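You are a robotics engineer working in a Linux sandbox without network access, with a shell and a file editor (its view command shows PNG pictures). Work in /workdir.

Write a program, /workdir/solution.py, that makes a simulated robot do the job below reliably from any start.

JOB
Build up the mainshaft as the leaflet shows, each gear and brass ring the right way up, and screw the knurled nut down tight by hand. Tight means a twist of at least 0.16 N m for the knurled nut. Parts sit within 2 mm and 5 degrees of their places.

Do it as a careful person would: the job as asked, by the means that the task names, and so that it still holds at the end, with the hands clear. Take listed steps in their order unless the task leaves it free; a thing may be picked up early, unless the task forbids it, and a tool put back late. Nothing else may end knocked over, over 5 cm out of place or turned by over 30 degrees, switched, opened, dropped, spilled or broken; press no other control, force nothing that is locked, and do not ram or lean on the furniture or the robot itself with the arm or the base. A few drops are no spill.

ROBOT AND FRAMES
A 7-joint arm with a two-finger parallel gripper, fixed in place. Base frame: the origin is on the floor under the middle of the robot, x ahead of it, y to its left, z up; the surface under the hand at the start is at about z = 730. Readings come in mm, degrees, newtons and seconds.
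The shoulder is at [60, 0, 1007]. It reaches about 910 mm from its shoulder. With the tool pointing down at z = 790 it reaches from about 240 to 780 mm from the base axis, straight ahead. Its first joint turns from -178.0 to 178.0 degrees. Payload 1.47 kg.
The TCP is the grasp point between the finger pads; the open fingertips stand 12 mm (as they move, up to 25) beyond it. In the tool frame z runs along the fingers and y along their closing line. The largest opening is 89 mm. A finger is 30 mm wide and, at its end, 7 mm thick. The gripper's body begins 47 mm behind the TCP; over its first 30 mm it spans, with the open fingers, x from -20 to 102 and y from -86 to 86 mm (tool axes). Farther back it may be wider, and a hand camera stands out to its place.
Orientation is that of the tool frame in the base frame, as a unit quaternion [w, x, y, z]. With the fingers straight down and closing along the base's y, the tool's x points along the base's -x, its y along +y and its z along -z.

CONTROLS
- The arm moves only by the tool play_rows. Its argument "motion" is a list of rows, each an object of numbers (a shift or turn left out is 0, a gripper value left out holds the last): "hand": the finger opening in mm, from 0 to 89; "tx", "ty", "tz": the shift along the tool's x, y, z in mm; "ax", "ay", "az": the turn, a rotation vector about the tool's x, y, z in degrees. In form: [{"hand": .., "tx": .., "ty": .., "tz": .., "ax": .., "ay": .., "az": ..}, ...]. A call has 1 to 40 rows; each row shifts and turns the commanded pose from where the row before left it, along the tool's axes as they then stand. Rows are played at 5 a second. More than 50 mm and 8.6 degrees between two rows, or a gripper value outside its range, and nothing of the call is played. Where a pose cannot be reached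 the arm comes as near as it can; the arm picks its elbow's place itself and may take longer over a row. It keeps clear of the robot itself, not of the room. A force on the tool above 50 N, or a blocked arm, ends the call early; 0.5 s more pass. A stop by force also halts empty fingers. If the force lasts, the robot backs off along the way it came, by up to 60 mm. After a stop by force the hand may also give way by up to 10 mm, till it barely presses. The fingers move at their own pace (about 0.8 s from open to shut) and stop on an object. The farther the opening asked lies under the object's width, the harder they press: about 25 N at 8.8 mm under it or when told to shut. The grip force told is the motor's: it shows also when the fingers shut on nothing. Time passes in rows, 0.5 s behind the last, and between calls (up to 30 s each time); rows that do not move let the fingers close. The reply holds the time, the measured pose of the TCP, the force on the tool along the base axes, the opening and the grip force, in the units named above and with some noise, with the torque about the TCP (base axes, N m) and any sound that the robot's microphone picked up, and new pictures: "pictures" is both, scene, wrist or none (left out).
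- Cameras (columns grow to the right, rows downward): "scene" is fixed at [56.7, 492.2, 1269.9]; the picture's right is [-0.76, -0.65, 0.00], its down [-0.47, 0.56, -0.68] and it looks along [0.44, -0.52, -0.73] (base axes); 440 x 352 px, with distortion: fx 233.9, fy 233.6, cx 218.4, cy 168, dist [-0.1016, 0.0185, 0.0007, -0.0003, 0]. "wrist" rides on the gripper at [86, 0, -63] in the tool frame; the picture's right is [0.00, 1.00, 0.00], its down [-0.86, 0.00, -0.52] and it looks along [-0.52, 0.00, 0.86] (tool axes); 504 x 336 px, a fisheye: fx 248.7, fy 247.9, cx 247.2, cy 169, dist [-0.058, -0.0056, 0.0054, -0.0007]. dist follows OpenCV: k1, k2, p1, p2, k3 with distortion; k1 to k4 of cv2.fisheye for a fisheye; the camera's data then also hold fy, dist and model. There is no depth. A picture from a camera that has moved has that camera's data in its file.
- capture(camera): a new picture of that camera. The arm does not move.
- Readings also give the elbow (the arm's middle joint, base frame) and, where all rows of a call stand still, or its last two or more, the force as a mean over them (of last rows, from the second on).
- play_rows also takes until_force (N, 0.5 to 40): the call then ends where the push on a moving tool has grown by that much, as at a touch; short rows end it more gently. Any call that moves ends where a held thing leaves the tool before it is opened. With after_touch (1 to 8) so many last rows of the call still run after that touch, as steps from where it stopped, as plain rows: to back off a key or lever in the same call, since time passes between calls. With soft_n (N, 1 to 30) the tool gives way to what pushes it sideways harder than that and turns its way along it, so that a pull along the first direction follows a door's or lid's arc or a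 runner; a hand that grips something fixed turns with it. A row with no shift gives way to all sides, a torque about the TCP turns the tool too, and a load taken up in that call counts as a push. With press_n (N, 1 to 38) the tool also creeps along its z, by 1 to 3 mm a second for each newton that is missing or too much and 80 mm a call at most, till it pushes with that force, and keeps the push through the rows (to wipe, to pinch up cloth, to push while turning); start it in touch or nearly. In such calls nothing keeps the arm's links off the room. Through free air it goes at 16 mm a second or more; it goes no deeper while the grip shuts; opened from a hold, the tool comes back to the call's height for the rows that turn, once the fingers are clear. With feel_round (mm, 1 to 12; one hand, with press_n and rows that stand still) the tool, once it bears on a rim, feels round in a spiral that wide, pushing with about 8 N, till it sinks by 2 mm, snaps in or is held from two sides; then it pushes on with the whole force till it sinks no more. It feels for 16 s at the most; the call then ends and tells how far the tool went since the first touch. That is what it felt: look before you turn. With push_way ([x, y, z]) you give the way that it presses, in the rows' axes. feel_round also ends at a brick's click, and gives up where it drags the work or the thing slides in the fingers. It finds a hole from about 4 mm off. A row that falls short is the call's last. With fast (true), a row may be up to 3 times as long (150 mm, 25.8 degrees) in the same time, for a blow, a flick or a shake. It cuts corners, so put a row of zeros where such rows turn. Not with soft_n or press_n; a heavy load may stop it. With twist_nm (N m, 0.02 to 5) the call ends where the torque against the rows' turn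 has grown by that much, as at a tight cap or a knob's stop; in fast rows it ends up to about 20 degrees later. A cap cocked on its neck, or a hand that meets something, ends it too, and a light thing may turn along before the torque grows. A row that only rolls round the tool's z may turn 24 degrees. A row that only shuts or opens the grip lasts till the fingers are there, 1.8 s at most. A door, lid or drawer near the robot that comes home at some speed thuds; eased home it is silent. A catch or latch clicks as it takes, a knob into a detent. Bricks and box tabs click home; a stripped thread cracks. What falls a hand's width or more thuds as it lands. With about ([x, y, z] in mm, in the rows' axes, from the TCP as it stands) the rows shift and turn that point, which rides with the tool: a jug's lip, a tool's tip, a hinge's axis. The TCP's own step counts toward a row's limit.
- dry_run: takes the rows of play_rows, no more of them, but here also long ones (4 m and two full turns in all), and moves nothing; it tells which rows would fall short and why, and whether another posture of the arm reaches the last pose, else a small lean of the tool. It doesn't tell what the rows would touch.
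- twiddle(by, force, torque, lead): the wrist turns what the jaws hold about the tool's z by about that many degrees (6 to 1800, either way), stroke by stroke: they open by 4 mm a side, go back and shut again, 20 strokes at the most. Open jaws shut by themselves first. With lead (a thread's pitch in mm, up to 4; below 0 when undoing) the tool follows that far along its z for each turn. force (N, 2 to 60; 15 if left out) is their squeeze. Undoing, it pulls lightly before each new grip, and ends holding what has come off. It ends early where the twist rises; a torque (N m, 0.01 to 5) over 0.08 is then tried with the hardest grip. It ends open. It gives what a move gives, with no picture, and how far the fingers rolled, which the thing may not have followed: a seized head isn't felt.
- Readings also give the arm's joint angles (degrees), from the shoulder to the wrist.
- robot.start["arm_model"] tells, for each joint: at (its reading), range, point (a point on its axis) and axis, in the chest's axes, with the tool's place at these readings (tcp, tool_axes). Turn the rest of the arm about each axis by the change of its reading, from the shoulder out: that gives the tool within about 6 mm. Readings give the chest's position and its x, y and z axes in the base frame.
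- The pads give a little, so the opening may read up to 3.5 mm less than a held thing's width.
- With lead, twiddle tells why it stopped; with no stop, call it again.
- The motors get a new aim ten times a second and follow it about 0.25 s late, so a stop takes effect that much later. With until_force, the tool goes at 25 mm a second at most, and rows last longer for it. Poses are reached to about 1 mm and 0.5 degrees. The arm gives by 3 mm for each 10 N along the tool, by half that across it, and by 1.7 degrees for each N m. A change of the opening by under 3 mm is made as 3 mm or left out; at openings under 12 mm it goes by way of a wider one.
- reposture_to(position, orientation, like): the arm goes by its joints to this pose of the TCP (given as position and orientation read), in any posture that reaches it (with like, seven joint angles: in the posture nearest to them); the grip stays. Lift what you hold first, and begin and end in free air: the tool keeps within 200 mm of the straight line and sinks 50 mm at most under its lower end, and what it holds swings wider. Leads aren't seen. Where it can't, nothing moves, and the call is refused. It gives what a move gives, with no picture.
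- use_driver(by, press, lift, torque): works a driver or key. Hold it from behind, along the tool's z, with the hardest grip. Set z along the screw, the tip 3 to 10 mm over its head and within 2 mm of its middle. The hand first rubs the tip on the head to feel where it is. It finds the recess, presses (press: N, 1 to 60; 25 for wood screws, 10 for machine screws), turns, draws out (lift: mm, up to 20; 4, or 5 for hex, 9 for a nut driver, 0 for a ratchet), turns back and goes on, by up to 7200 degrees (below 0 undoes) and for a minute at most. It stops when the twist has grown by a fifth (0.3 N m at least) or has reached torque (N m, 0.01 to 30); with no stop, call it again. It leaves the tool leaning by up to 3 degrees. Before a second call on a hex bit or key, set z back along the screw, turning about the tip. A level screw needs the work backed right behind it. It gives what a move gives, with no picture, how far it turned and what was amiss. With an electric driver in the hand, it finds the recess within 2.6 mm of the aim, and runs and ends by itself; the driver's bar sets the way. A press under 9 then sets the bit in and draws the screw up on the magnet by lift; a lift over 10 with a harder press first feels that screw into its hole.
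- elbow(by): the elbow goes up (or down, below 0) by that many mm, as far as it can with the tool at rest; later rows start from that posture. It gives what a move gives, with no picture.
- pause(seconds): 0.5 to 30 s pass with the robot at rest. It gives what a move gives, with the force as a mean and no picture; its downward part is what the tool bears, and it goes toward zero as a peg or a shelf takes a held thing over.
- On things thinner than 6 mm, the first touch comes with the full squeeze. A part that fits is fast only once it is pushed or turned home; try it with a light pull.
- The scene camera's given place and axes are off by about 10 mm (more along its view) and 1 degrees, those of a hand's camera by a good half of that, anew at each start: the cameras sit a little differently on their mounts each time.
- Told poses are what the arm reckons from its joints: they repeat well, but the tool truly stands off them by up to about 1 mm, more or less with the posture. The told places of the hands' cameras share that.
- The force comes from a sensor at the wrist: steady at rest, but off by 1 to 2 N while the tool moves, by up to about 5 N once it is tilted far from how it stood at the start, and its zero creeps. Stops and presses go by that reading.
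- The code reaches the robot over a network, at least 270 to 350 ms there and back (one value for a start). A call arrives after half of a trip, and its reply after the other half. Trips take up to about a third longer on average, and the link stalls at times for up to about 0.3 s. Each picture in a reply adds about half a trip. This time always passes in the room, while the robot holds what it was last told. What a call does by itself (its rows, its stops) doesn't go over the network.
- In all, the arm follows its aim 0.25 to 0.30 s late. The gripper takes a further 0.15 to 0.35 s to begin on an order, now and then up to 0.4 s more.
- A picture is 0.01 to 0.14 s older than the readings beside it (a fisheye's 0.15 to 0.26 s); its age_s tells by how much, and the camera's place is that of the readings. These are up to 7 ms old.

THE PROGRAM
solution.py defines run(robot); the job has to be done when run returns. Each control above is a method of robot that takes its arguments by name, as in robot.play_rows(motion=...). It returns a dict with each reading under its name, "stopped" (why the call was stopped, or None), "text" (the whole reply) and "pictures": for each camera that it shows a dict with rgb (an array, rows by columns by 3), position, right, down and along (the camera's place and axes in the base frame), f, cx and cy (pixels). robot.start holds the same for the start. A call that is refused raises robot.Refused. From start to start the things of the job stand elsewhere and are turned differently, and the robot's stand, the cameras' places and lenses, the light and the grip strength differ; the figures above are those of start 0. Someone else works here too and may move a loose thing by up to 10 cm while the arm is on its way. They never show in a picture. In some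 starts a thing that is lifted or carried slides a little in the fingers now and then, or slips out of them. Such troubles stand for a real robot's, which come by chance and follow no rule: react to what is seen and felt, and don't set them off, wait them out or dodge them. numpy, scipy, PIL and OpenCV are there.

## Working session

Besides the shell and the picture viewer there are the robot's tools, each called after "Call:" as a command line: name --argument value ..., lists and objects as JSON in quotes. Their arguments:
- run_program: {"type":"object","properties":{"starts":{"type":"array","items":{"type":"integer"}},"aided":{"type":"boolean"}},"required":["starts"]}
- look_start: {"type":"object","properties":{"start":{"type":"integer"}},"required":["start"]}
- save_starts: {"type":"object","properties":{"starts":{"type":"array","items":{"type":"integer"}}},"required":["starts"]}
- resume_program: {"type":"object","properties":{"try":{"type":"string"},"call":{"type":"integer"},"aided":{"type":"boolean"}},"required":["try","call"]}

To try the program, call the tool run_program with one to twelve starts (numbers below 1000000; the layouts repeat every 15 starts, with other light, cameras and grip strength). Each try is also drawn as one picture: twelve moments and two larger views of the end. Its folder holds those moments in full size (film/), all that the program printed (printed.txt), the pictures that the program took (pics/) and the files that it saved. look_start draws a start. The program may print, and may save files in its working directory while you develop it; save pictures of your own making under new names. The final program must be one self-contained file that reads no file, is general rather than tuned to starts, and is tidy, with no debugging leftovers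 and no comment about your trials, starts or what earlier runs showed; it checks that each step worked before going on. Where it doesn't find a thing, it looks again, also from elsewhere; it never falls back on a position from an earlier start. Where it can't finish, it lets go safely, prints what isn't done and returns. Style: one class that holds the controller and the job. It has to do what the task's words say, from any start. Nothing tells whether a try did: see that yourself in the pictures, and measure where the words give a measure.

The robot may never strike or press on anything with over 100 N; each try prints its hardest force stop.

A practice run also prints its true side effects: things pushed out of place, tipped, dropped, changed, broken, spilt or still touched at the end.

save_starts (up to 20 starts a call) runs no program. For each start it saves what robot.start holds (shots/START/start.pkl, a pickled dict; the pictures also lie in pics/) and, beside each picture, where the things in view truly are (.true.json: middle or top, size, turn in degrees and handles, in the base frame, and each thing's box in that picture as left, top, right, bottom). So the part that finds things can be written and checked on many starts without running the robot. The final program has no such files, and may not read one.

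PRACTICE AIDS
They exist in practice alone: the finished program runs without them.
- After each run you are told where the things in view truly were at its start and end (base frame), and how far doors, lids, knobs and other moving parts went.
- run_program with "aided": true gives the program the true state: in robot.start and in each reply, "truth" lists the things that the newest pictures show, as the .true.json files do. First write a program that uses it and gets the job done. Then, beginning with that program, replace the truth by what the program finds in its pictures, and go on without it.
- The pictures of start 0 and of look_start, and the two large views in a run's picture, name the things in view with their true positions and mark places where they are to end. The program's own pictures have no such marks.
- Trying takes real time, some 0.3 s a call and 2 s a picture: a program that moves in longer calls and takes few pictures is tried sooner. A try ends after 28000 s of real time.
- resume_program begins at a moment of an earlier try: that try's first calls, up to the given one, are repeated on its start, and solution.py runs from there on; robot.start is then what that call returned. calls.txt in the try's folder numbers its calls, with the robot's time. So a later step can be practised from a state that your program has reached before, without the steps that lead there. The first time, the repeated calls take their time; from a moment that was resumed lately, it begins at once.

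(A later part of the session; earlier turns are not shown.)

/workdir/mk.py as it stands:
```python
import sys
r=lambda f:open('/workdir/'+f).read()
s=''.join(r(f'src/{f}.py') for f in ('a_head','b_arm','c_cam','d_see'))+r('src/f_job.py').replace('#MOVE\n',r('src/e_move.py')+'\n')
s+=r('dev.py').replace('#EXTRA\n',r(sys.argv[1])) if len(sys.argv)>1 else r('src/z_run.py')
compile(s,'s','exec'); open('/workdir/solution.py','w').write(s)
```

```bash
cd /workdir && ls && wc -l src/*.py dev.py extra.py mk.py && cat src/a_head.py src/b_arm.py
```

```text
c1.py
c2.py
cal.py
data
dev.py
dv.py
dv2.py
e1.py
e2.py
e3.py
e4.py
e5.py
extra.py
geo.py
lib0.py
mk.py
mont.py
pics
pm.py
runs
shots
solution.py
src
start0
t1.py
t10.py
t11.py
t12.py
t13.py
t2.py
t3.py
t4.py
t5.py
t6.py
t7.py
t7r.py
t8.py
t8r.py
t9.py
tr.py
v
   61 src/a_head.py
  107 src/b_arm.py
  104 src/c_cam.py
  328 src/d_see.py
   90 src/e_move.py
  382 src/f_job.py
    4 src/z_run.py
   36 dev.py
   16 extra.py
    5 mk.py
 1133 total
import math
from types import SimpleNamespace as Record

import cv2
import numpy as np
from scipy import ndimage
from scipy.optimize import least_squares
from scipy.spatial.transform import Rotation

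UP = np.array([0.0, 0.0, 1.0])
SHOULDER = np.array([60.0, 0.0, 1007.0])
TABLE = 730.0
BOARD, PLATE, POST = 739.0, 742.0, 8.0


def unit(v):
    v = np.asarray(v, float)
    return v / (np.linalg.norm(v, axis=-1, keepdims=True) + 1e-12)


def turn(axis, degrees):
    return Rotation.from_rotvec(unit(axis) * math.radians(degrees)).as_matrix()


def frame_about(axis):
    """A frame whose third column is `axis`."""
    first = unit(np.cross([0, 1, 0] if abs(axis[1]) < 0.9 else [1, 0, 0], axis))
    return np.stack([first, np.cross(axis, first), axis], 1)


def hand_frame(yaw, lean):
    """Tool axes with the camera looking towards `yaw` and the fingers leaning that way."""
    return turn(UP, yaw) @ turn([0, 1, 0], -lean) @ np.diag([-1.0, 1.0, -1.0])


def bearing(p):
    return math.degrees(math.atan2(p[1] - SHOULDER[1], p[0] - SHOULDER[0]))


def radius(p):
    return math.hypot(p[0] - SHOULDER[0], p[1] - SHOULDER[1])


def project(view, points):
    """Pixels of base-frame points in a picture."""
    c = (points - view.eye) @ view.axes.T
    k = view.dist
    if view.fisheye:
        r = np.hypot(c[..., 0], c[..., 1]) + 1e-9
        t = np.arctan2(r, c[..., 2])
        s = t * t
        gain = t * (1 + s * (k[0] + s * (k[1] + s * (k[2] + s * k[3])))) / r
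        x, y = c[..., 0] * gain, c[..., 1] * gain
    else:
        depth = np.maximum(c[..., 2], 1e-3)
        a, b = c[..., 0] / depth, c[..., 1] / depth
        s = np.minimum(a * a + b * b, 4.0)
        gain = 1 + s * (k[0] + s * (k[1] + s * k[4]))
        x = a * gain + 2 * k[2] * a * b + k[3] * (s + 2 * a * a)
        y = b * gain + k[2] * (s + 2 * b * b) + 2 * k[3] * a * b
    return np.stack([x, y], -1) * view.focal + view.middle


# ---------------------------------------------------------------- the arm and the hand

def read_arm(start):
    """The arm's joints and tool in the base frame."""
    model, chest = start["arm_model"], np.array(start["chest position"])
    return Record(at=np.array(model["at"]), limits=np.array(model["range"]),
                  points=model["point"] + chest, axes=unit(model["axis"]), tcp=model["tcp"] + chest,
                  tool=Rotation.from_matrix(np.transpose(model["tool_axes"])).as_matrix())


def arm_pose(arm, joints):
    """Tool positions, tool axes, joint places and joint axes for rows of joint angles."""
    frame, shift = np.tile(np.eye(3), (len(joints), 1, 1)), np.zeros((len(joints), 3))
    places, axes = [], []
    for point, axis, angle in zip(arm.points, arm.axes, np.radians(joints - arm.at).T):
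        places.append(frame @ point + shift)
        axes.append(frame @ axis)
        frame = frame @ Rotation.from_rotvec(np.outer(angle, axis)).as_matrix()
        shift = places[-1] - frame @ point
    return frame @ arm.tcp + shift, frame @ arm.tool, np.stack(places, 1), np.stack(axes, 1)


def solve_arm(arm, positions, frames, seed=None):
    """Elbow-up joint angles for tool poses, and each posture's room (degrees) to limits and singularities."""
    joints = np.tile([0.0, 0, 0, 100, 0, 70, 0] if seed is None else seed, (len(positions), 1))
    if seed is None:
        joints[:, 0] = np.degrees(np.arctan2(positions[:, 1], positions[:, 0] - SHOULDER[0]))
        joints[:, 6] = joints[:, 0] - 180 - np.degrees(np.arctan2(-frames[:, 0, 1], frames[:, 1, 1]))
    for _ in range(20):
        p, R, places, axes = arm_pose(arm, joints)
        twist = Rotation.from_matrix(frames @ R.transpose(0, 2, 1)).as_rotvec()
        error = np.c_[(positions - p) / 300, twist]
        J = np.concatenate([np.cross(axes, p[:, None] - places) / 300, axes], 2)
        J[:, 2] = 0
        step = (J @ np.linalg.solve(J.transpose(0, 2, 1) @ J + 2e-3 * np.eye(6), error[..., None]))[..., 0]
        joints += np.degrees(step / np.maximum(1, np.abs(step).max(1, keepdims=True) / 0.4))
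    if seed is None:
        joints[:, 6] = (joints[:, 6] + 180) % 360 - 180
    room = np.minimum(joints - arm.limits[:, 0], arm.limits[:, 1] - joints).min(1)
    room = np.min([room, joints[:, 3] - 30, joints[:, 5] - 10, 125 - np.abs(joints[:, 4])], 0)
    return joints, np.where(np.linalg.norm(error, axis=1) < 2e-3, room, -90.0)


def fingertip(opening):
    """How far the fingertips stand beyond the TCP: the fingers swing on 55 mm links."""
    return math.sqrt(55 ** 2 - (opening / 2 - 9) ** 2) - 30.04


def hand_points(opening):
    """Balls (x, y, z, radius in the tool frame) that outline the hand and the wrist."""
    tip, half = fingertip(opening), opening / 2
    finger = [(x, half + y, tip + z, pad) for x in np.linspace(-15, 15, 6)
              for y, z, pad in ((0, 0, 0), (7, 0, 0), (14, -9, 0.5), (0, -12, 0), (14, -22, 1))]
    finger += [(x, half + y, tip + z, 9) for x in (-9, 9) for y, z in ((20, -42), (30, -60))]
    body = [(x, y, z, 15) for x, z in ((-12, -62), (10, -62), (-42, -97), (20, -100)) for y in (10, 30, 50)]
    camera = [(x, y, z, 15) for x, z in ((35, -72), (60, -72), (86, -71), (95, -92)) for y in (0, 18)]
    side = np.array(finger + body + camera)
    return np.r_[side, side * [1, -1, 1, 1], [(0, 0, -z, 55) for z in (150, 190, 230, 270)]]


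def arm_points(arm, joints):
    """Balls that outline the forearm."""
    places = arm_pose(arm, joints)[2]
    return np.stack([places[:, 5] + share * (places[:, 3] - places[:, 5]) for share in (0, 0.2, 0.4)], 1)


def drum(foot, axis, size, height):
    """A cylinder that stands on `foot`, as an obstacle."""
    return Record(centre=foot + axis * height / 2, frame=frame_about(axis),
                  half=np.array([size, size, height / 2]), round=True)


def slab(centre, frame, half):
    """A box, as an obstacle."""
    return Record(centre=np.asarray(centre, float), frame=frame, half=np.asarray(half, float), round=False)


def distance(solid, points):
    """Signed distance of points from an obstacle."""
    local = np.abs((points - solid.centre) @ solid.frame)
    if solid.round:
        over = np.stack([np.hypot(local[..., 0], local[..., 1]), local[..., 2]], -1) - solid.half[1:]
    else:
        over = local - solid.half
    return np.linalg.norm(np.maximum(over, 0), axis=-1) + np.minimum(over.max(-1), 0)


def clearance(solids, positions, frames, balls):
    """For each tool pose, the least gap between the balls and the table or the obstacles."""
    points = positions[:, None] + balls[:, :3] @ frames.transpose(0, 2, 1)
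    gap = points[..., 2] - TABLE
    low, high = points.min((0, 1)), points.max((0, 1))
    for solid in solids:
        if np.linalg.norm(solid.centre - np.clip(solid.centre, low, high)) < np.linalg.norm(solid.half) + 90:
            gap = np.minimum(gap, distance(solid, points))
    return (gap - balls[:, 3]).min(1)


def straight(start, end, step, degrees=8.0):
    """Poses on the straight way between two poses, the last one included."""
    twist = Rotation.from_matrix(end[1] @ start[1].T).as_rotvec()
    count = max(np.linalg.norm(end[0] - start[0]) / step, math.degrees(np.linalg.norm(twist)) / degrees)
    shares = np.linspace(0, 1, int(count) + 2)[1:]
    return [(start[0] + s * (end[0] - start[0]), Rotation.from_rotvec(s * twist).as_matrix() @ start[1])
            for s in shares]
```

```bash
cd /workdir && cat src/f_job.py src/e_move.py
```

```text
# ---------------------------------------------------------------- the job

SHAFT_TOP, SHOULDER_TOP, SHAFT_RADIUS = 901.0, 888.0, 8.5
CAMERA = np.array([86.0, 0.0, -63.0])
STILL = {"tx": 0.0}

# The leaflet: the part, its side (1: cone or collar up, -1: down, 0: either), the height of its seat,
# how far above the seat it meets what centres it, and how high on it the fingers end.
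LEAFLET = [Record(kind=KINDS[name], side=side, seat=seat, gate=gate, grip=grip) for name, side, seat, gate, grip in (
    ("sleeve", 0, 774.0, 0, 5.0), ("white gear", 1, 774.0, 19, 1.8), ("ring", 1, 787.5, 5.5, -1.5),
    ("hub", 0, 793.0, 0, 1.8), ("collar", 0, 790.0, 13, 1.5), ("ring", -1, 803.0, 3, 1.2),
    ("sleeve", 0, 803.0, 0, 8.0), ("yellow gear", -1, 803.0, 19, 8.0), ("spacer", 0, 822.0, 0, 1.2),
    ("sleeve", 0, 830.0, 0, 8.0), ("red gear", 1, 830.0, 19, 1.8), ("ring", 1, 843.5, 5.5, -1.5),
    ("hub", 0, 849.0, 0, 1.8), ("collar", 0, 846.0, 13, 1.5), ("ring", -1, 859.0, 3, 1.8),
    ("sleeve", 0, 859.0, 0, 8.0), ("blue gear", -1, 859.0, 19, 8.5), ("bearing", 0, 878.0, 0, 1.8),
    ("nut", 0, 889.0, 0, 2.5))]


class MainshaftBuilder:
    """Finds the parts, threads them on the shaft in the leaflet's order and screws the nut down."""

    def __init__(self, robot):
        self.robot = robot
        self.note(robot.start)
        self.arm = read_arm(robot.start)
        self.mount = self.green = self.plate = self.shaft = self.held = self.anchor = None
        self.boards, self.things, self.posts, self.ruled_out, self.done = [], [], [], [], []
        self.leaflet = np.zeros((0, 3))
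#MOVE
    def outline(self):
        """Balls that outline the hand and what it holds."""
        balls = hand_points(self.opening)
        return balls if self.held is None else np.r_[balls, [(*self.held.centre, self.held.kind.width / 2)]]

    def obstacles(self, skip=None, shaft=True):
        if self.plate is None:
            return [slab([0, 0, TABLE], np.eye(3), [2000, 2000, 190])]
        solids = [slab(box.centre, box.frame, box.half + [1.5, 1.5, 0]) for box in self.boards + [self.plate]]
        solids += self.posts + [drum(cell * [1, 1, 0] + TABLE * UP, UP, 20, 280) for cell in self.leaflet]
        solids += [drum(thing.centre - thing.axis * (thing.kind.height / 2 + 1), thing.axis,
                        thing.kind.width / 2 + 1.5, thing.kind.height + 2) for thing in self.things if thing is not skip]
        if shaft:
            top = max([LEAFLET[0].seat] + [step.seat + step.kind.height for step in self.done])
            solids += [drum(self.shaft + TABLE * UP, UP, size, height - TABLE) for size, height in ((12, SHAFT_TOP), (31, top))]
        return solids

    def set_hand(self, opening):
        self.play([{"hand": float(opening)}, STILL])

    # ------------------------------------------------------------ looking

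    def photo(self):
        """The wrist picture of the last reply, or a new one."""
        if "wrist" not in (self.reply.get("pictures") or {}):
            self.play([STILL] * 2, pictures="wrist")
        view = make_view(self.reply["pictures"]["wrist"], self.position, self.frame, self.opening)
        return view if self.mount is None else mounted(view, self.mount)

    def painted(self, view):
        """A view for finding loose parts: what the shaft hides is left out."""
        top = max([LEAFLET[0].seat] + [step.seat + step.kind.height for step in self.done])
        pieces = ([(12, top), (12, SHAFT_TOP + 3)], [(31, PLATE), (31, top)])
        return paint(view, self.green, np.any([cover(view, self.shaft + circles(np.array(piece), 12)[0], 1)
                                               for piece in pieces], 0))

    def look(self, spot, height, opening=89):
        """A picture from as nearly straight above a spot as the arm can manage, or None."""
        inward = unit((SHOULDER - spot) * [1, 1, 0])
        options = [(spot + height * UP + back * height * inward, hand_frame(yaw, lean), -40 * abs(back) - abs(lean + 25) / 5)
                   for back in (0, 0.25, 0.5, -0.25) for lean in (-35, -25, -15) for yaw in range(0, 360, 15)]
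        eyes, frames, merit = map(np.array, zip(*options))
        rays = np.einsum("nij,ni->nj", frames, unit(spot - eyes))
        merit -= 100 * (np.abs(np.degrees(np.arctan2(-rays[:, 0], rays[:, 2])) - 26) > 16)
        pose = self.best_pose(eyes - frames @ CAMERA, frames, merit)
        if pose is None:
            return None
        self.travel(*pose, opening=opening, pictures="wrist")
        return self.photo()

    def find_stand(self):
        """Finds the shaft's blue plate and the two boards, first where the start's pictures suggest."""
        aims = []
        for picture in self.robot.start["pictures"].values():
            view = make_view(picture, self.position, self.frame, self.opening)
            aims += [box.centre for box in find_slabs([paint(view, bench_colour(view))], SHOULDER, 850, "blue",
                                                      PLATE, (8000, 32000), 3.0)]
        aims += [SHOULDER + turn(UP, heading) @ [480, 0, 0] for heading in (0, 50, 100, 150, -50, -100, -150)]
        for aim in aims:
            for _ in range(2):
                aim = np.r_[(SHOULDER + unit((aim - SHOULDER) * [1, 1, 0]) * min(radius(aim), 480))[:2], TABLE]
                frame = hand_frame(bearing(aim) + 180, -25)
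                pose = self.best_pose((aim + 490 * UP - frame @ CAMERA)[None], frame[None])
                self.travel(*pose, opening=89)
                self.level_elbow(pose[2])
                view = self.photo()
                self.green = bench_colour(view)
                paint(view, self.green)
                plates = find_slabs([view], aim, 450, "blue", PLATE, (12000, 26000))
                if not plates:
                    break
                aim = plates[0].centre
                if self.map_bench([view], aim):
                    return view
        raise RuntimeError("the mainshaft's stand and the two boards were not found")

    def map_bench(self, views, centre):
        """Takes the plate, the boards and the leaflet from some views; tells whether they are there."""
        plates = find_slabs(views, centre, 150, "blue", PLATE, (12000, 26000))
        boards = find_slabs(views, centre, 520, "wood", BOARD, (45000, 110000))[:2]
        if not plates or len(boards) < 2:
            return False
        self.plate, self.boards = plates[0], boards
        self.shaft = self.plate.centre * [1, 1, 0]
        covered = find_spots(views, centre, 520, self.plate)[1]
        self.leaflet = np.unique(np.round(covered / 8), axis=0) * 8
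        if len(covered):
            nearest = np.linalg.norm(self.leaflet[:, None] - self.leaflet[None], axis=2)
            self.leaflet = self.leaflet[(nearest < 13).sum(1) >= 8]
            kept = []
            for cell in sorted(self.leaflet, key=lambda cell: np.linalg.norm(cell[:2] - self.shaft[:2])):
                if all(np.linalg.norm(cell - other) > 36 for other in kept):
                    kept.append(cell)
            self.leaflet = np.array(kept).reshape(-1, 3)
        return True

    def sweep(self, height, offsets):
        """Pictures from above and around each board, with the fingers at changing openings."""
        across = unit((self.boards[1].centre - self.boards[0].centre) * [1, 1, 0])
        middle, views = (self.boards[0].centre + self.boards[1].centre) / 2, []
        away = np.cross(across, UP) * np.sign(np.cross(across, UP) @ (middle - SHOULDER))
        for number, (sideways, back) in enumerate(offsets):
            spot = middle + sideways * across + back * away
            spot += unit((spot - SHOULDER) * [1, 1, 0]) * (np.clip(radius(spot), 330, 720) - radius(spot))
            views.append(self.look(spot, height, (89, 62, 36, 14)[number % 4] if self.mount is None else 89))
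        return [view for view in views if view is not None]

    def survey(self):
        """Finds the stand, measures how the wrist camera sits, and lists the parts."""
        views = [self.find_stand()]
        views += self.sweep(325, [(u, -90) for u in (-360, -140, 140, 360)] + [(u, 130) for u in (360, 140, -140, -360)])
        self.mount = find_mount(views)
        views = [self.painted(mounted(view, self.mount)) for view in views[1:]]
        self.map_bench(views, self.shaft)
        self.take_stock(views, self.shaft, 560)
        gears = [thing for thing in self.things if thing.kind is KINDS["white gear"]]
        self.anchor = max(gears, key=lambda thing: thing.score).centre if gears else self.shaft

    def take_stock(self, views, centre, reach):
        """Replaces the list of loose things within reach of a place by what the views show there."""
        def shown(spot):
            return views_of(views, spot, 3) if np.linalg.norm((spot - centre)[:2]) < reach else []

        self.things = [thing for thing in self.things if not shown(thing.centre)]
        for spot, size in find_spots(views, centre, reach + 50, self.plate)[0]:
            known = any(np.linalg.norm((spot - thing.centre)[:2]) < thing.kind.width / 2 for thing in self.things)
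            if shown(spot) and not known and np.linalg.norm(self.leaflet - spot, axis=1).min(initial=99) > 30:
                fits = recognise(shown(spot), spot, size, self.boards + [self.plate])
                if fits and fits[0].score > 0.4:
                    self.things.append(Record(**vars(fits[0]), fits=fits))

    def find_shaft(self):
        """Measures where the shaft's end stands, from above and from the side."""
        end, views = self.shaft + (SHAFT_TOP - SHAFT_END.height / 2) * UP, []
        for lean in (0, 35):
            frames = np.array([hand_frame(bearing(end) + side, lean) for side in (-90, 90)])
            self.travel(*self.best_pose(end + 62 * UP - frames @ [12, 0, 20], frames), opening=89, pictures="wrist")
            views.append(paint(self.photo(), self.green))
        shifts = np.mgrid[-9:9.1:1.0, -9:9.1:1.0, 0:1].reshape(3, -1).T
        end += shifts[agreement(SHAFT_END, end, UP, views, shifts).argmax()]
        fit = refine(SHAFT_END, end, UP, views, (1, 1, 0), rounds=9)
        if fit.score < 0.4:
            raise RuntimeError("the shaft's end was not found")
        self.shaft = fit.centre * [1, 1, 0]

    # ------------------------------------------------------------ picking up

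    def candidate(self, step):
        """The loose thing that is likeliest to be the step's part."""
        ranked = []
        for thing in self.things:
            score = max([fit.score for fit in thing.fits if fit.kind is step.kind], default=0)
            if score > 0.45 and not any(kind is step.kind and side in (0, step.side) and np.linalg.norm(spot - thing.centre) < 15
                                        for spot, kind, side in self.ruled_out):
                likely = thing.kind is step.kind and score > 0.75
                ranked.append((np.linalg.norm(thing.centre - self.anchor) if likely else 5000 - score, thing))
        return min(ranked, key=lambda entry: entry[0])[1] if ranked else None

    def plan_grip(self, part, step):
        """The best way to take a part across its rim: tool pose, the way off it, and the opening to come with."""
        kind, lying = part.kind, abs(part.axis[2]) < 0.6
        ups = [part.axis, -part.axis] if lying else [part.axis * np.sign(part.axis[2])]
        leans = (45, 50, 55) if lying else (35, 39) if step.seat + step.grip < 835 else (0, 12, 24, 35)
        away, tip = UP if lying else ups[0], fingertip(kind.width)
        wall = (kind.wall[:, 1] * (step.side or 1)).max() + kind.height / 2
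        options = []
        for up in ups:
            for lean in leans:
                beyond = np.interp(lean, (0, 30), (15, 2.5))
                for rise in (0, 1.2, 2.4, 4, 6):
                    if rise == 0 or step.grip + rise + beyond * math.tan(math.radians(lean)) < wall - 1:
                        for yaw in range(0, 360, 10):
                            frame = frame_about(up) @ hand_frame(yaw, lean)
                            corner = part.centre + up * (step.grip + rise - kind.height / 2) - beyond * np.cross(frame[:, 1], up)
                            options.append((corner - frame @ [15, 0, tip], frame,
                                            -(lean - leans[0]) / 3 - 5 * rise - 30 * abs(frame[2, 1])))
        positions, frames, merit = map(np.array, zip(*options))
        solids = self.obstacles(skip=part)
        for opening in (kind.width + 16, kind.width + 7):
            gap = clearance(solids, positions, frames, hand_points(kind.width))
            for lift in (0, 12, 30):
                good = gap > 0.6
                if good.any():
                    gap[good] = np.minimum(gap[good], clearance(solids, positions[good] + lift * away, frames[good], hand_points(opening)))
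            good = gap > 0.6
            if good.any():
                joints, room = solve_arm(self.arm, positions[good], frames[good])
                hover = self.best_pose(positions[good] + 45 * away, frames[good],
                                       merit[good] + 4 * np.minimum(gap[good], 1.5) + np.minimum(room - 25, 0) - 500 * (room < 4), 8)
                if hover is not None:
                    return Record(hover=hover, away=away, opening=opening)
        return None

    def approach(self, step, spot):
        """Looks closely at a thing and, if it is the step's part, hovers over it. Returns the part and its grip."""
        top = self.look(spot, 155)
        if top is None:
            self.ruled_out.append((spot, step.kind, 0))
            return None
        views = [self.painted(top)]
        for board in self.boards:
            realign(board, top)
        self.take_stock(views, spot, 105)
        near = [thing for thing in self.things if np.linalg.norm(thing.centre - spot) < 14]
        if not near or near[0].kind is not step.kind or near[0].score < 0.75:
            self.ruled_out += [(thing.centre, step.kind, 0) for thing in near]
            return None
        part = near[0]
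        if step.side:
            part.axis = part.axis * np.sign(part.axis[2]) * step.side
        for _ in range(4):
            grip = self.plan_grip(part, step)
            if grip is None:
                break
            if len(views) > 1 and np.linalg.norm(grip.hover[0] - self.position) < 25 and grip.hover[1][:, 2] @ self.frame[:, 2] > 0.96:
                return part, grip
            self.travel(*grip.hover, opening=grip.opening, pictures="wrist")
            views.append(self.painted(self.photo()))
            fit = settle(part, views, self.boards + [self.plate])
            if refine(fit.kind, fit.centre, fit.axis, views[-1:], (0.7, 0.7, 0), rounds=3).score < 0.6:
                return None
            part.centre, part.axis = fit.centre, fit.axis
            if step.side * part.axis[2] < 0:
                self.ruled_out.append((part.centre, step.kind, step.side))
                return None
        self.ruled_out.append((part.centre, step.kind, 0))
        return None

    def gripping(self, kind):
        return -3.6 < self.opening - kind.width < 1.6

    def pick(self, part, grip):
        """Goes down round a part, grips it and lifts it; tells whether the hand has it."""
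        position, frame = grip.hover[0] - 45 * grip.away, grip.hover[1]
        rows = self.rows_for(straight((self.position, self.frame), (position + 28 * grip.away, frame), 10, 5))
        self.play([{**row, "hand": float(grip.opening)} for row in rows] + [STILL])
        self.shift(position + 3 * grip.away - self.position, 4, rest=0, until_force=4)
        if not self.reply["stopped"]:
            self.shift(position - self.position, 1, until_force=3)
        if (self.position - position) @ grip.away < 3:
            self.set_hand(part.kind.width - 10)
            if self.gripping(part.kind):
                axis = self.frame.T @ part.axis
                centre = self.frame.T @ (part.centre - self.position)
                self.held = Record(kind=part.kind, centre=centre * [1, 0, 1], axis=unit(axis * [1, 0, 1]) * -np.sign(axis[2]))
                if part.centre[2] - part.kind.height / 2 > BOARD + POST - 1:
                    self.posts.append(drum(part.centre * [1, 1, 0] + BOARD * UP, UP, part.kind.width / 2 - 2, POST + 3.5))
                self.things.remove(part)
                self.shift(12 * grip.away, 4, rest=0)
                self.shift(50 * UP, 15)
                return self.still_holding()
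            self.set_hand(grip.opening)
        self.shift(45 * grip.away, 12)
        return False

    def still_holding(self):
        if self.held is not None and not self.gripping(self.held.kind):
            self.held = None
        return self.held is not None

    def fetch(self, step):
        """Finds the step's part and takes it in the hand."""
        searches = 0
        for _ in range(14):
            thing = self.candidate(step)
            if thing is None:
                searches += 1
                if searches > 3:
                    break
                self.search(searches)
                continue
            found = self.approach(step, thing.centre)
            if found and self.pick(*found):
                return
        raise RuntimeError(f"no {step.kind.name} could be found and picked up")

    def search(self, effort):
        """Looks the whole bench over again, more closely each time."""
        columns = (-360, -140, 140, 360) if effort == 1 else (-500, -330, -160, 0, 160, 330, 500)
        rows = (-90, 130) if effort == 1 else (-130, 30, 190)
        offsets = [(u, v) for number, v in enumerate(rows) for u in columns[::-1 if number % 2 else 1]]
        self.ruled_out = []
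        self.take_stock([self.painted(view) for view in self.sweep(325 if effort == 1 else 290, offsets)], self.shaft, 650)

    # ------------------------------------------------------------ putting on

    def foot(self):
        """The middle of the held part's underside."""
        return self.position + self.frame @ (self.held.centre - self.held.axis * self.held.kind.height / 2)

    def carry_to_shaft(self, step):
        """Brings the held part level over the shaft's end."""
        lean = math.degrees(math.atan2(-self.held.axis[0], -self.held.axis[2]))
        sides = np.array([*range(-130, -40, 10), *range(50, 140, 10)])
        frames = np.array([hand_frame(bearing(self.shaft) + side, lean) for side in sides])
        offset = frames @ (self.held.centre - self.held.axis * self.held.kind.height / 2)
        seated = self.shaft + step.seat * UP - offset
        gap = clearance(self.obstacles(shaft=False), seated, frames, hand_points(self.opening))
        merit = -np.abs(np.abs(sides) - 90) / 3 - 5 * (sides < 0) + np.minimum(solve_arm(self.arm, seated, frames)[1], 25)
        pose = self.best_pose(self.shaft + (SHAFT_TOP + 45) * UP - offset, frames, merit - 500 * (gap < 5), 5)
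        self.travel(*pose)
        if self.still_holding():
            self.shift(self.shaft + (SHAFT_TOP + 16) * UP - self.foot(), 10, rest=2, pictures="wrist")
        return self.still_holding()

    def touch(self, way, near, far):
        """Moves quickly by `near` and then slowly up to `far` along a way, till something is touched."""
        if near > 0.8 and self.shift(way * near, 4, rest=0, until_force=4):
            return True
        return bool(self.shift(way * (far - max(near, 0)), 0.6, rest=0, until_force=1.5))

    def centre_on_shaft(self):
        """Feels for the shaft on both sides inside the held part's bore, and goes to the middle."""
        play = self.held.kind.bore + 0.3 - SHAFT_RADIUS
        for way in (unit(np.cross(self.frame[:, 1], UP)), unit(self.frame[:, 1] * [1, 1, 0])):
            start, ends = self.position, []
            for side in (1, -1):
                gone = side * (self.position - start) @ way
                self.touch(side * way, play - 2 - gone, play + 4 - gone)
                ends.append(self.position)
            self.shift(((ends[0] + ends[1]) / 2 - self.position) @ way * way, 4)

    def put_on(self, step):
        """Threads the held part on the shaft and lowers it to its seat; tells whether it sits."""
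        if not self.carry_to_shaft(step):
            return False
        self.shift((SHOULDER_TOP + 2 - self.foot()[2]) * UP, 4, rest=0, until_force=4)
        self.shift(-8 * UP, 1, rest=0, until_force=4)
        self.shift((step.seat + step.gate + 4 - self.foot()[2]) * UP, 5, rest=1, until_force=6)
        if step.gate:
            self.centre_on_shaft()
        self.shift((step.seat - 3 - self.foot()[2]) * UP, 1, rest=0, until_force=4)
        if self.foot()[2] > step.seat + 2:
            self.play([STILL] * 3, press_n=8, feel_round=2, push_way=(self.frame.T @ -UP).tolist())
        self.release()
        return True

    def release(self):
        self.set_hand(self.held.kind.width + 14)
        self.held = None
        self.shift((SHAFT_TOP + 60 - self.position[2]) * UP, 20)

    def build(self):
        self.survey()
        self.find_shaft()
        for step in LEAFLET:
            while True:
                self.fetch(step)
                if self.put_on(step):
                    break
            self.done.append(step)

    # ------------------------------------------------------------ moving

    def note(self, reply):
        """Takes over the readings of a reply."""
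        w, x, y, z = reply["orientation"]
        self.reply = reply
        self.position = np.array(reply["position"], float)
        self.frame = Rotation.from_quat([x, y, z, w]).as_matrix()
        self.force = np.array(reply["contact_force"], float)
        self.opening = reply["grip_width"]
        return reply

    def rows_for(self, poses):
        rows, (position, frame) = [], (self.position, self.frame)
        for next_position, next_frame in poses:
            shift = frame.T @ (next_position - position)
            twist = Rotation.from_matrix(frame.T @ next_frame).as_rotvec(degrees=True)
            rows.append(dict(zip(("tx", "ty", "tz", "ax", "ay", "az"), np.r_[shift, twist].tolist())))
            position, frame = next_position, next_frame
        return rows

    def play(self, rows, pictures="none", **options):
        """Plays any number of rows; returns why they were stopped, or None."""
        for first in range(0, len(rows), 40):
            shown = pictures if first + 40 >= len(rows) else "none"
            if self.note(self.robot.play_rows(motion=rows[first:first + 40], pictures=shown, **options))["stopped"]:
                break
        return self.reply["stopped"]

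    def shift(self, way, step=20.0, rest=1, **options):
        """Moves the tool in a straight line by `way`, without turning it."""
        pose = self.position, self.frame
        rows = self.rows_for(straight(pose, (self.position + way, self.frame), step))
        return self.play(rows + [STILL] * rest, **options)

    def swing(self, start, end, first, last):
        """Poses on the way between two postures on which all joints turn evenly."""
        (first,), first_room = solve_arm(self.arm, start[0][None], start[1][None], first)
        (last,), last_room = solve_arm(self.arm, end[0][None], end[1][None], last)
        joints = np.linspace(first, last, 200)
        positions, frames = arm_pose(self.arm, joints)[:2]
        turns = Rotation.from_matrix(frames[1:] @ frames[:-1].transpose(0, 2, 1)).magnitude()
        effort = np.maximum(np.linalg.norm(np.diff(positions, axis=0), axis=1) / 38, np.degrees(turns) / 7)
        marks = np.flatnonzero(np.diff(np.floor(np.cumsum(effort)))) + 1
        return [(positions[k], frames[k]) for k in marks] + [end], joints[np.r_[marks, 199]], min(first_room, last_room) > -60

    def route(self, position, frame, joints):
        """The lowest way to a pose that keeps the hand, what it holds and the forearm off all things."""
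        now, balls, solids = np.array(self.reply["joint angles"], float), self.outline(), self.obstacles()
        best = None
        for height in (0, 840, 880, 920, 960, 1000, 1050, 1100):
            start = np.r_[self.position[:2], max(self.position[2], height)], self.frame
            end = np.r_[position[:2], max(position[2], height)], frame
            middle, postures, reached = self.swing(start, end, now, joints)
            points = arm_points(self.arm, postures)
            gap = min(clearance(solids, *map(np.array, zip(*middle)), balls).min(),
                      min([distance(solid, points).min() - 60 for solid in solids], default=99))
            if best is None or reached and gap > best[0]:
                up = straight((self.position, self.frame), start, 35) if height > self.position[2] else []
                best = gap, up + middle + (straight(end, (position, frame), 25) if height > position[2] else [])
            if reached and gap > 14:
                break
        return best[1]

    def level_elbow(self, joints):
        """Brings the elbow back up to the planned posture, where it has wandered off."""
        if abs(self.reply["joint angles"][2]) > 30:
            self.note(self.robot.reposture_to(position=self.reply["position"], orientation=self.reply["orientation"],
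                                              like=joints.tolist()))

    def travel(self, position, frame, joints, opening=None, **options):
        """Goes through free air to a pose, changing the opening on the way; tells whether it got there."""
        rows = self.rows_for(self.route(position, frame, joints)) + [STILL] * 2
        if opening is not None and abs(opening - self.opening) > 2:
            rows[1:] = [{**row, "hand": float(opening)} for row in rows[1:] + [STILL] * max(0, 9 - len(rows))]
        stopped = self.play(rows, **options)
        twist = Rotation.from_matrix(frame @ self.frame.T).magnitude()
        return not stopped and np.linalg.norm(position - self.position) < 4 and twist < math.radians(2.5)

    def best_pose(self, positions, frames, merit=0.0, least_gap=15.0):
        """Of some tool poses, the one that is clear of all things, easy for the arm and near at hand."""
        joints, room = solve_arm(self.arm, positions, frames)
        solids, points = self.obstacles(), arm_points(self.arm, joints)
        gap = np.min([clearance(solids, positions, frames, self.outline())]
                     + [distance(solid, points).min(1) - 60 for solid in solids], 0)
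        effort = np.abs(joints - self.reply["joint angles"]).max(1)
        score = np.where((room > 4) & (gap > least_gap), merit + np.minimum(room, 25) - effort / 20, -np.inf)
        k = score.argmax()
        return (positions[k], frames[k], joints[k]) if np.isfinite(score[k]) else None
```

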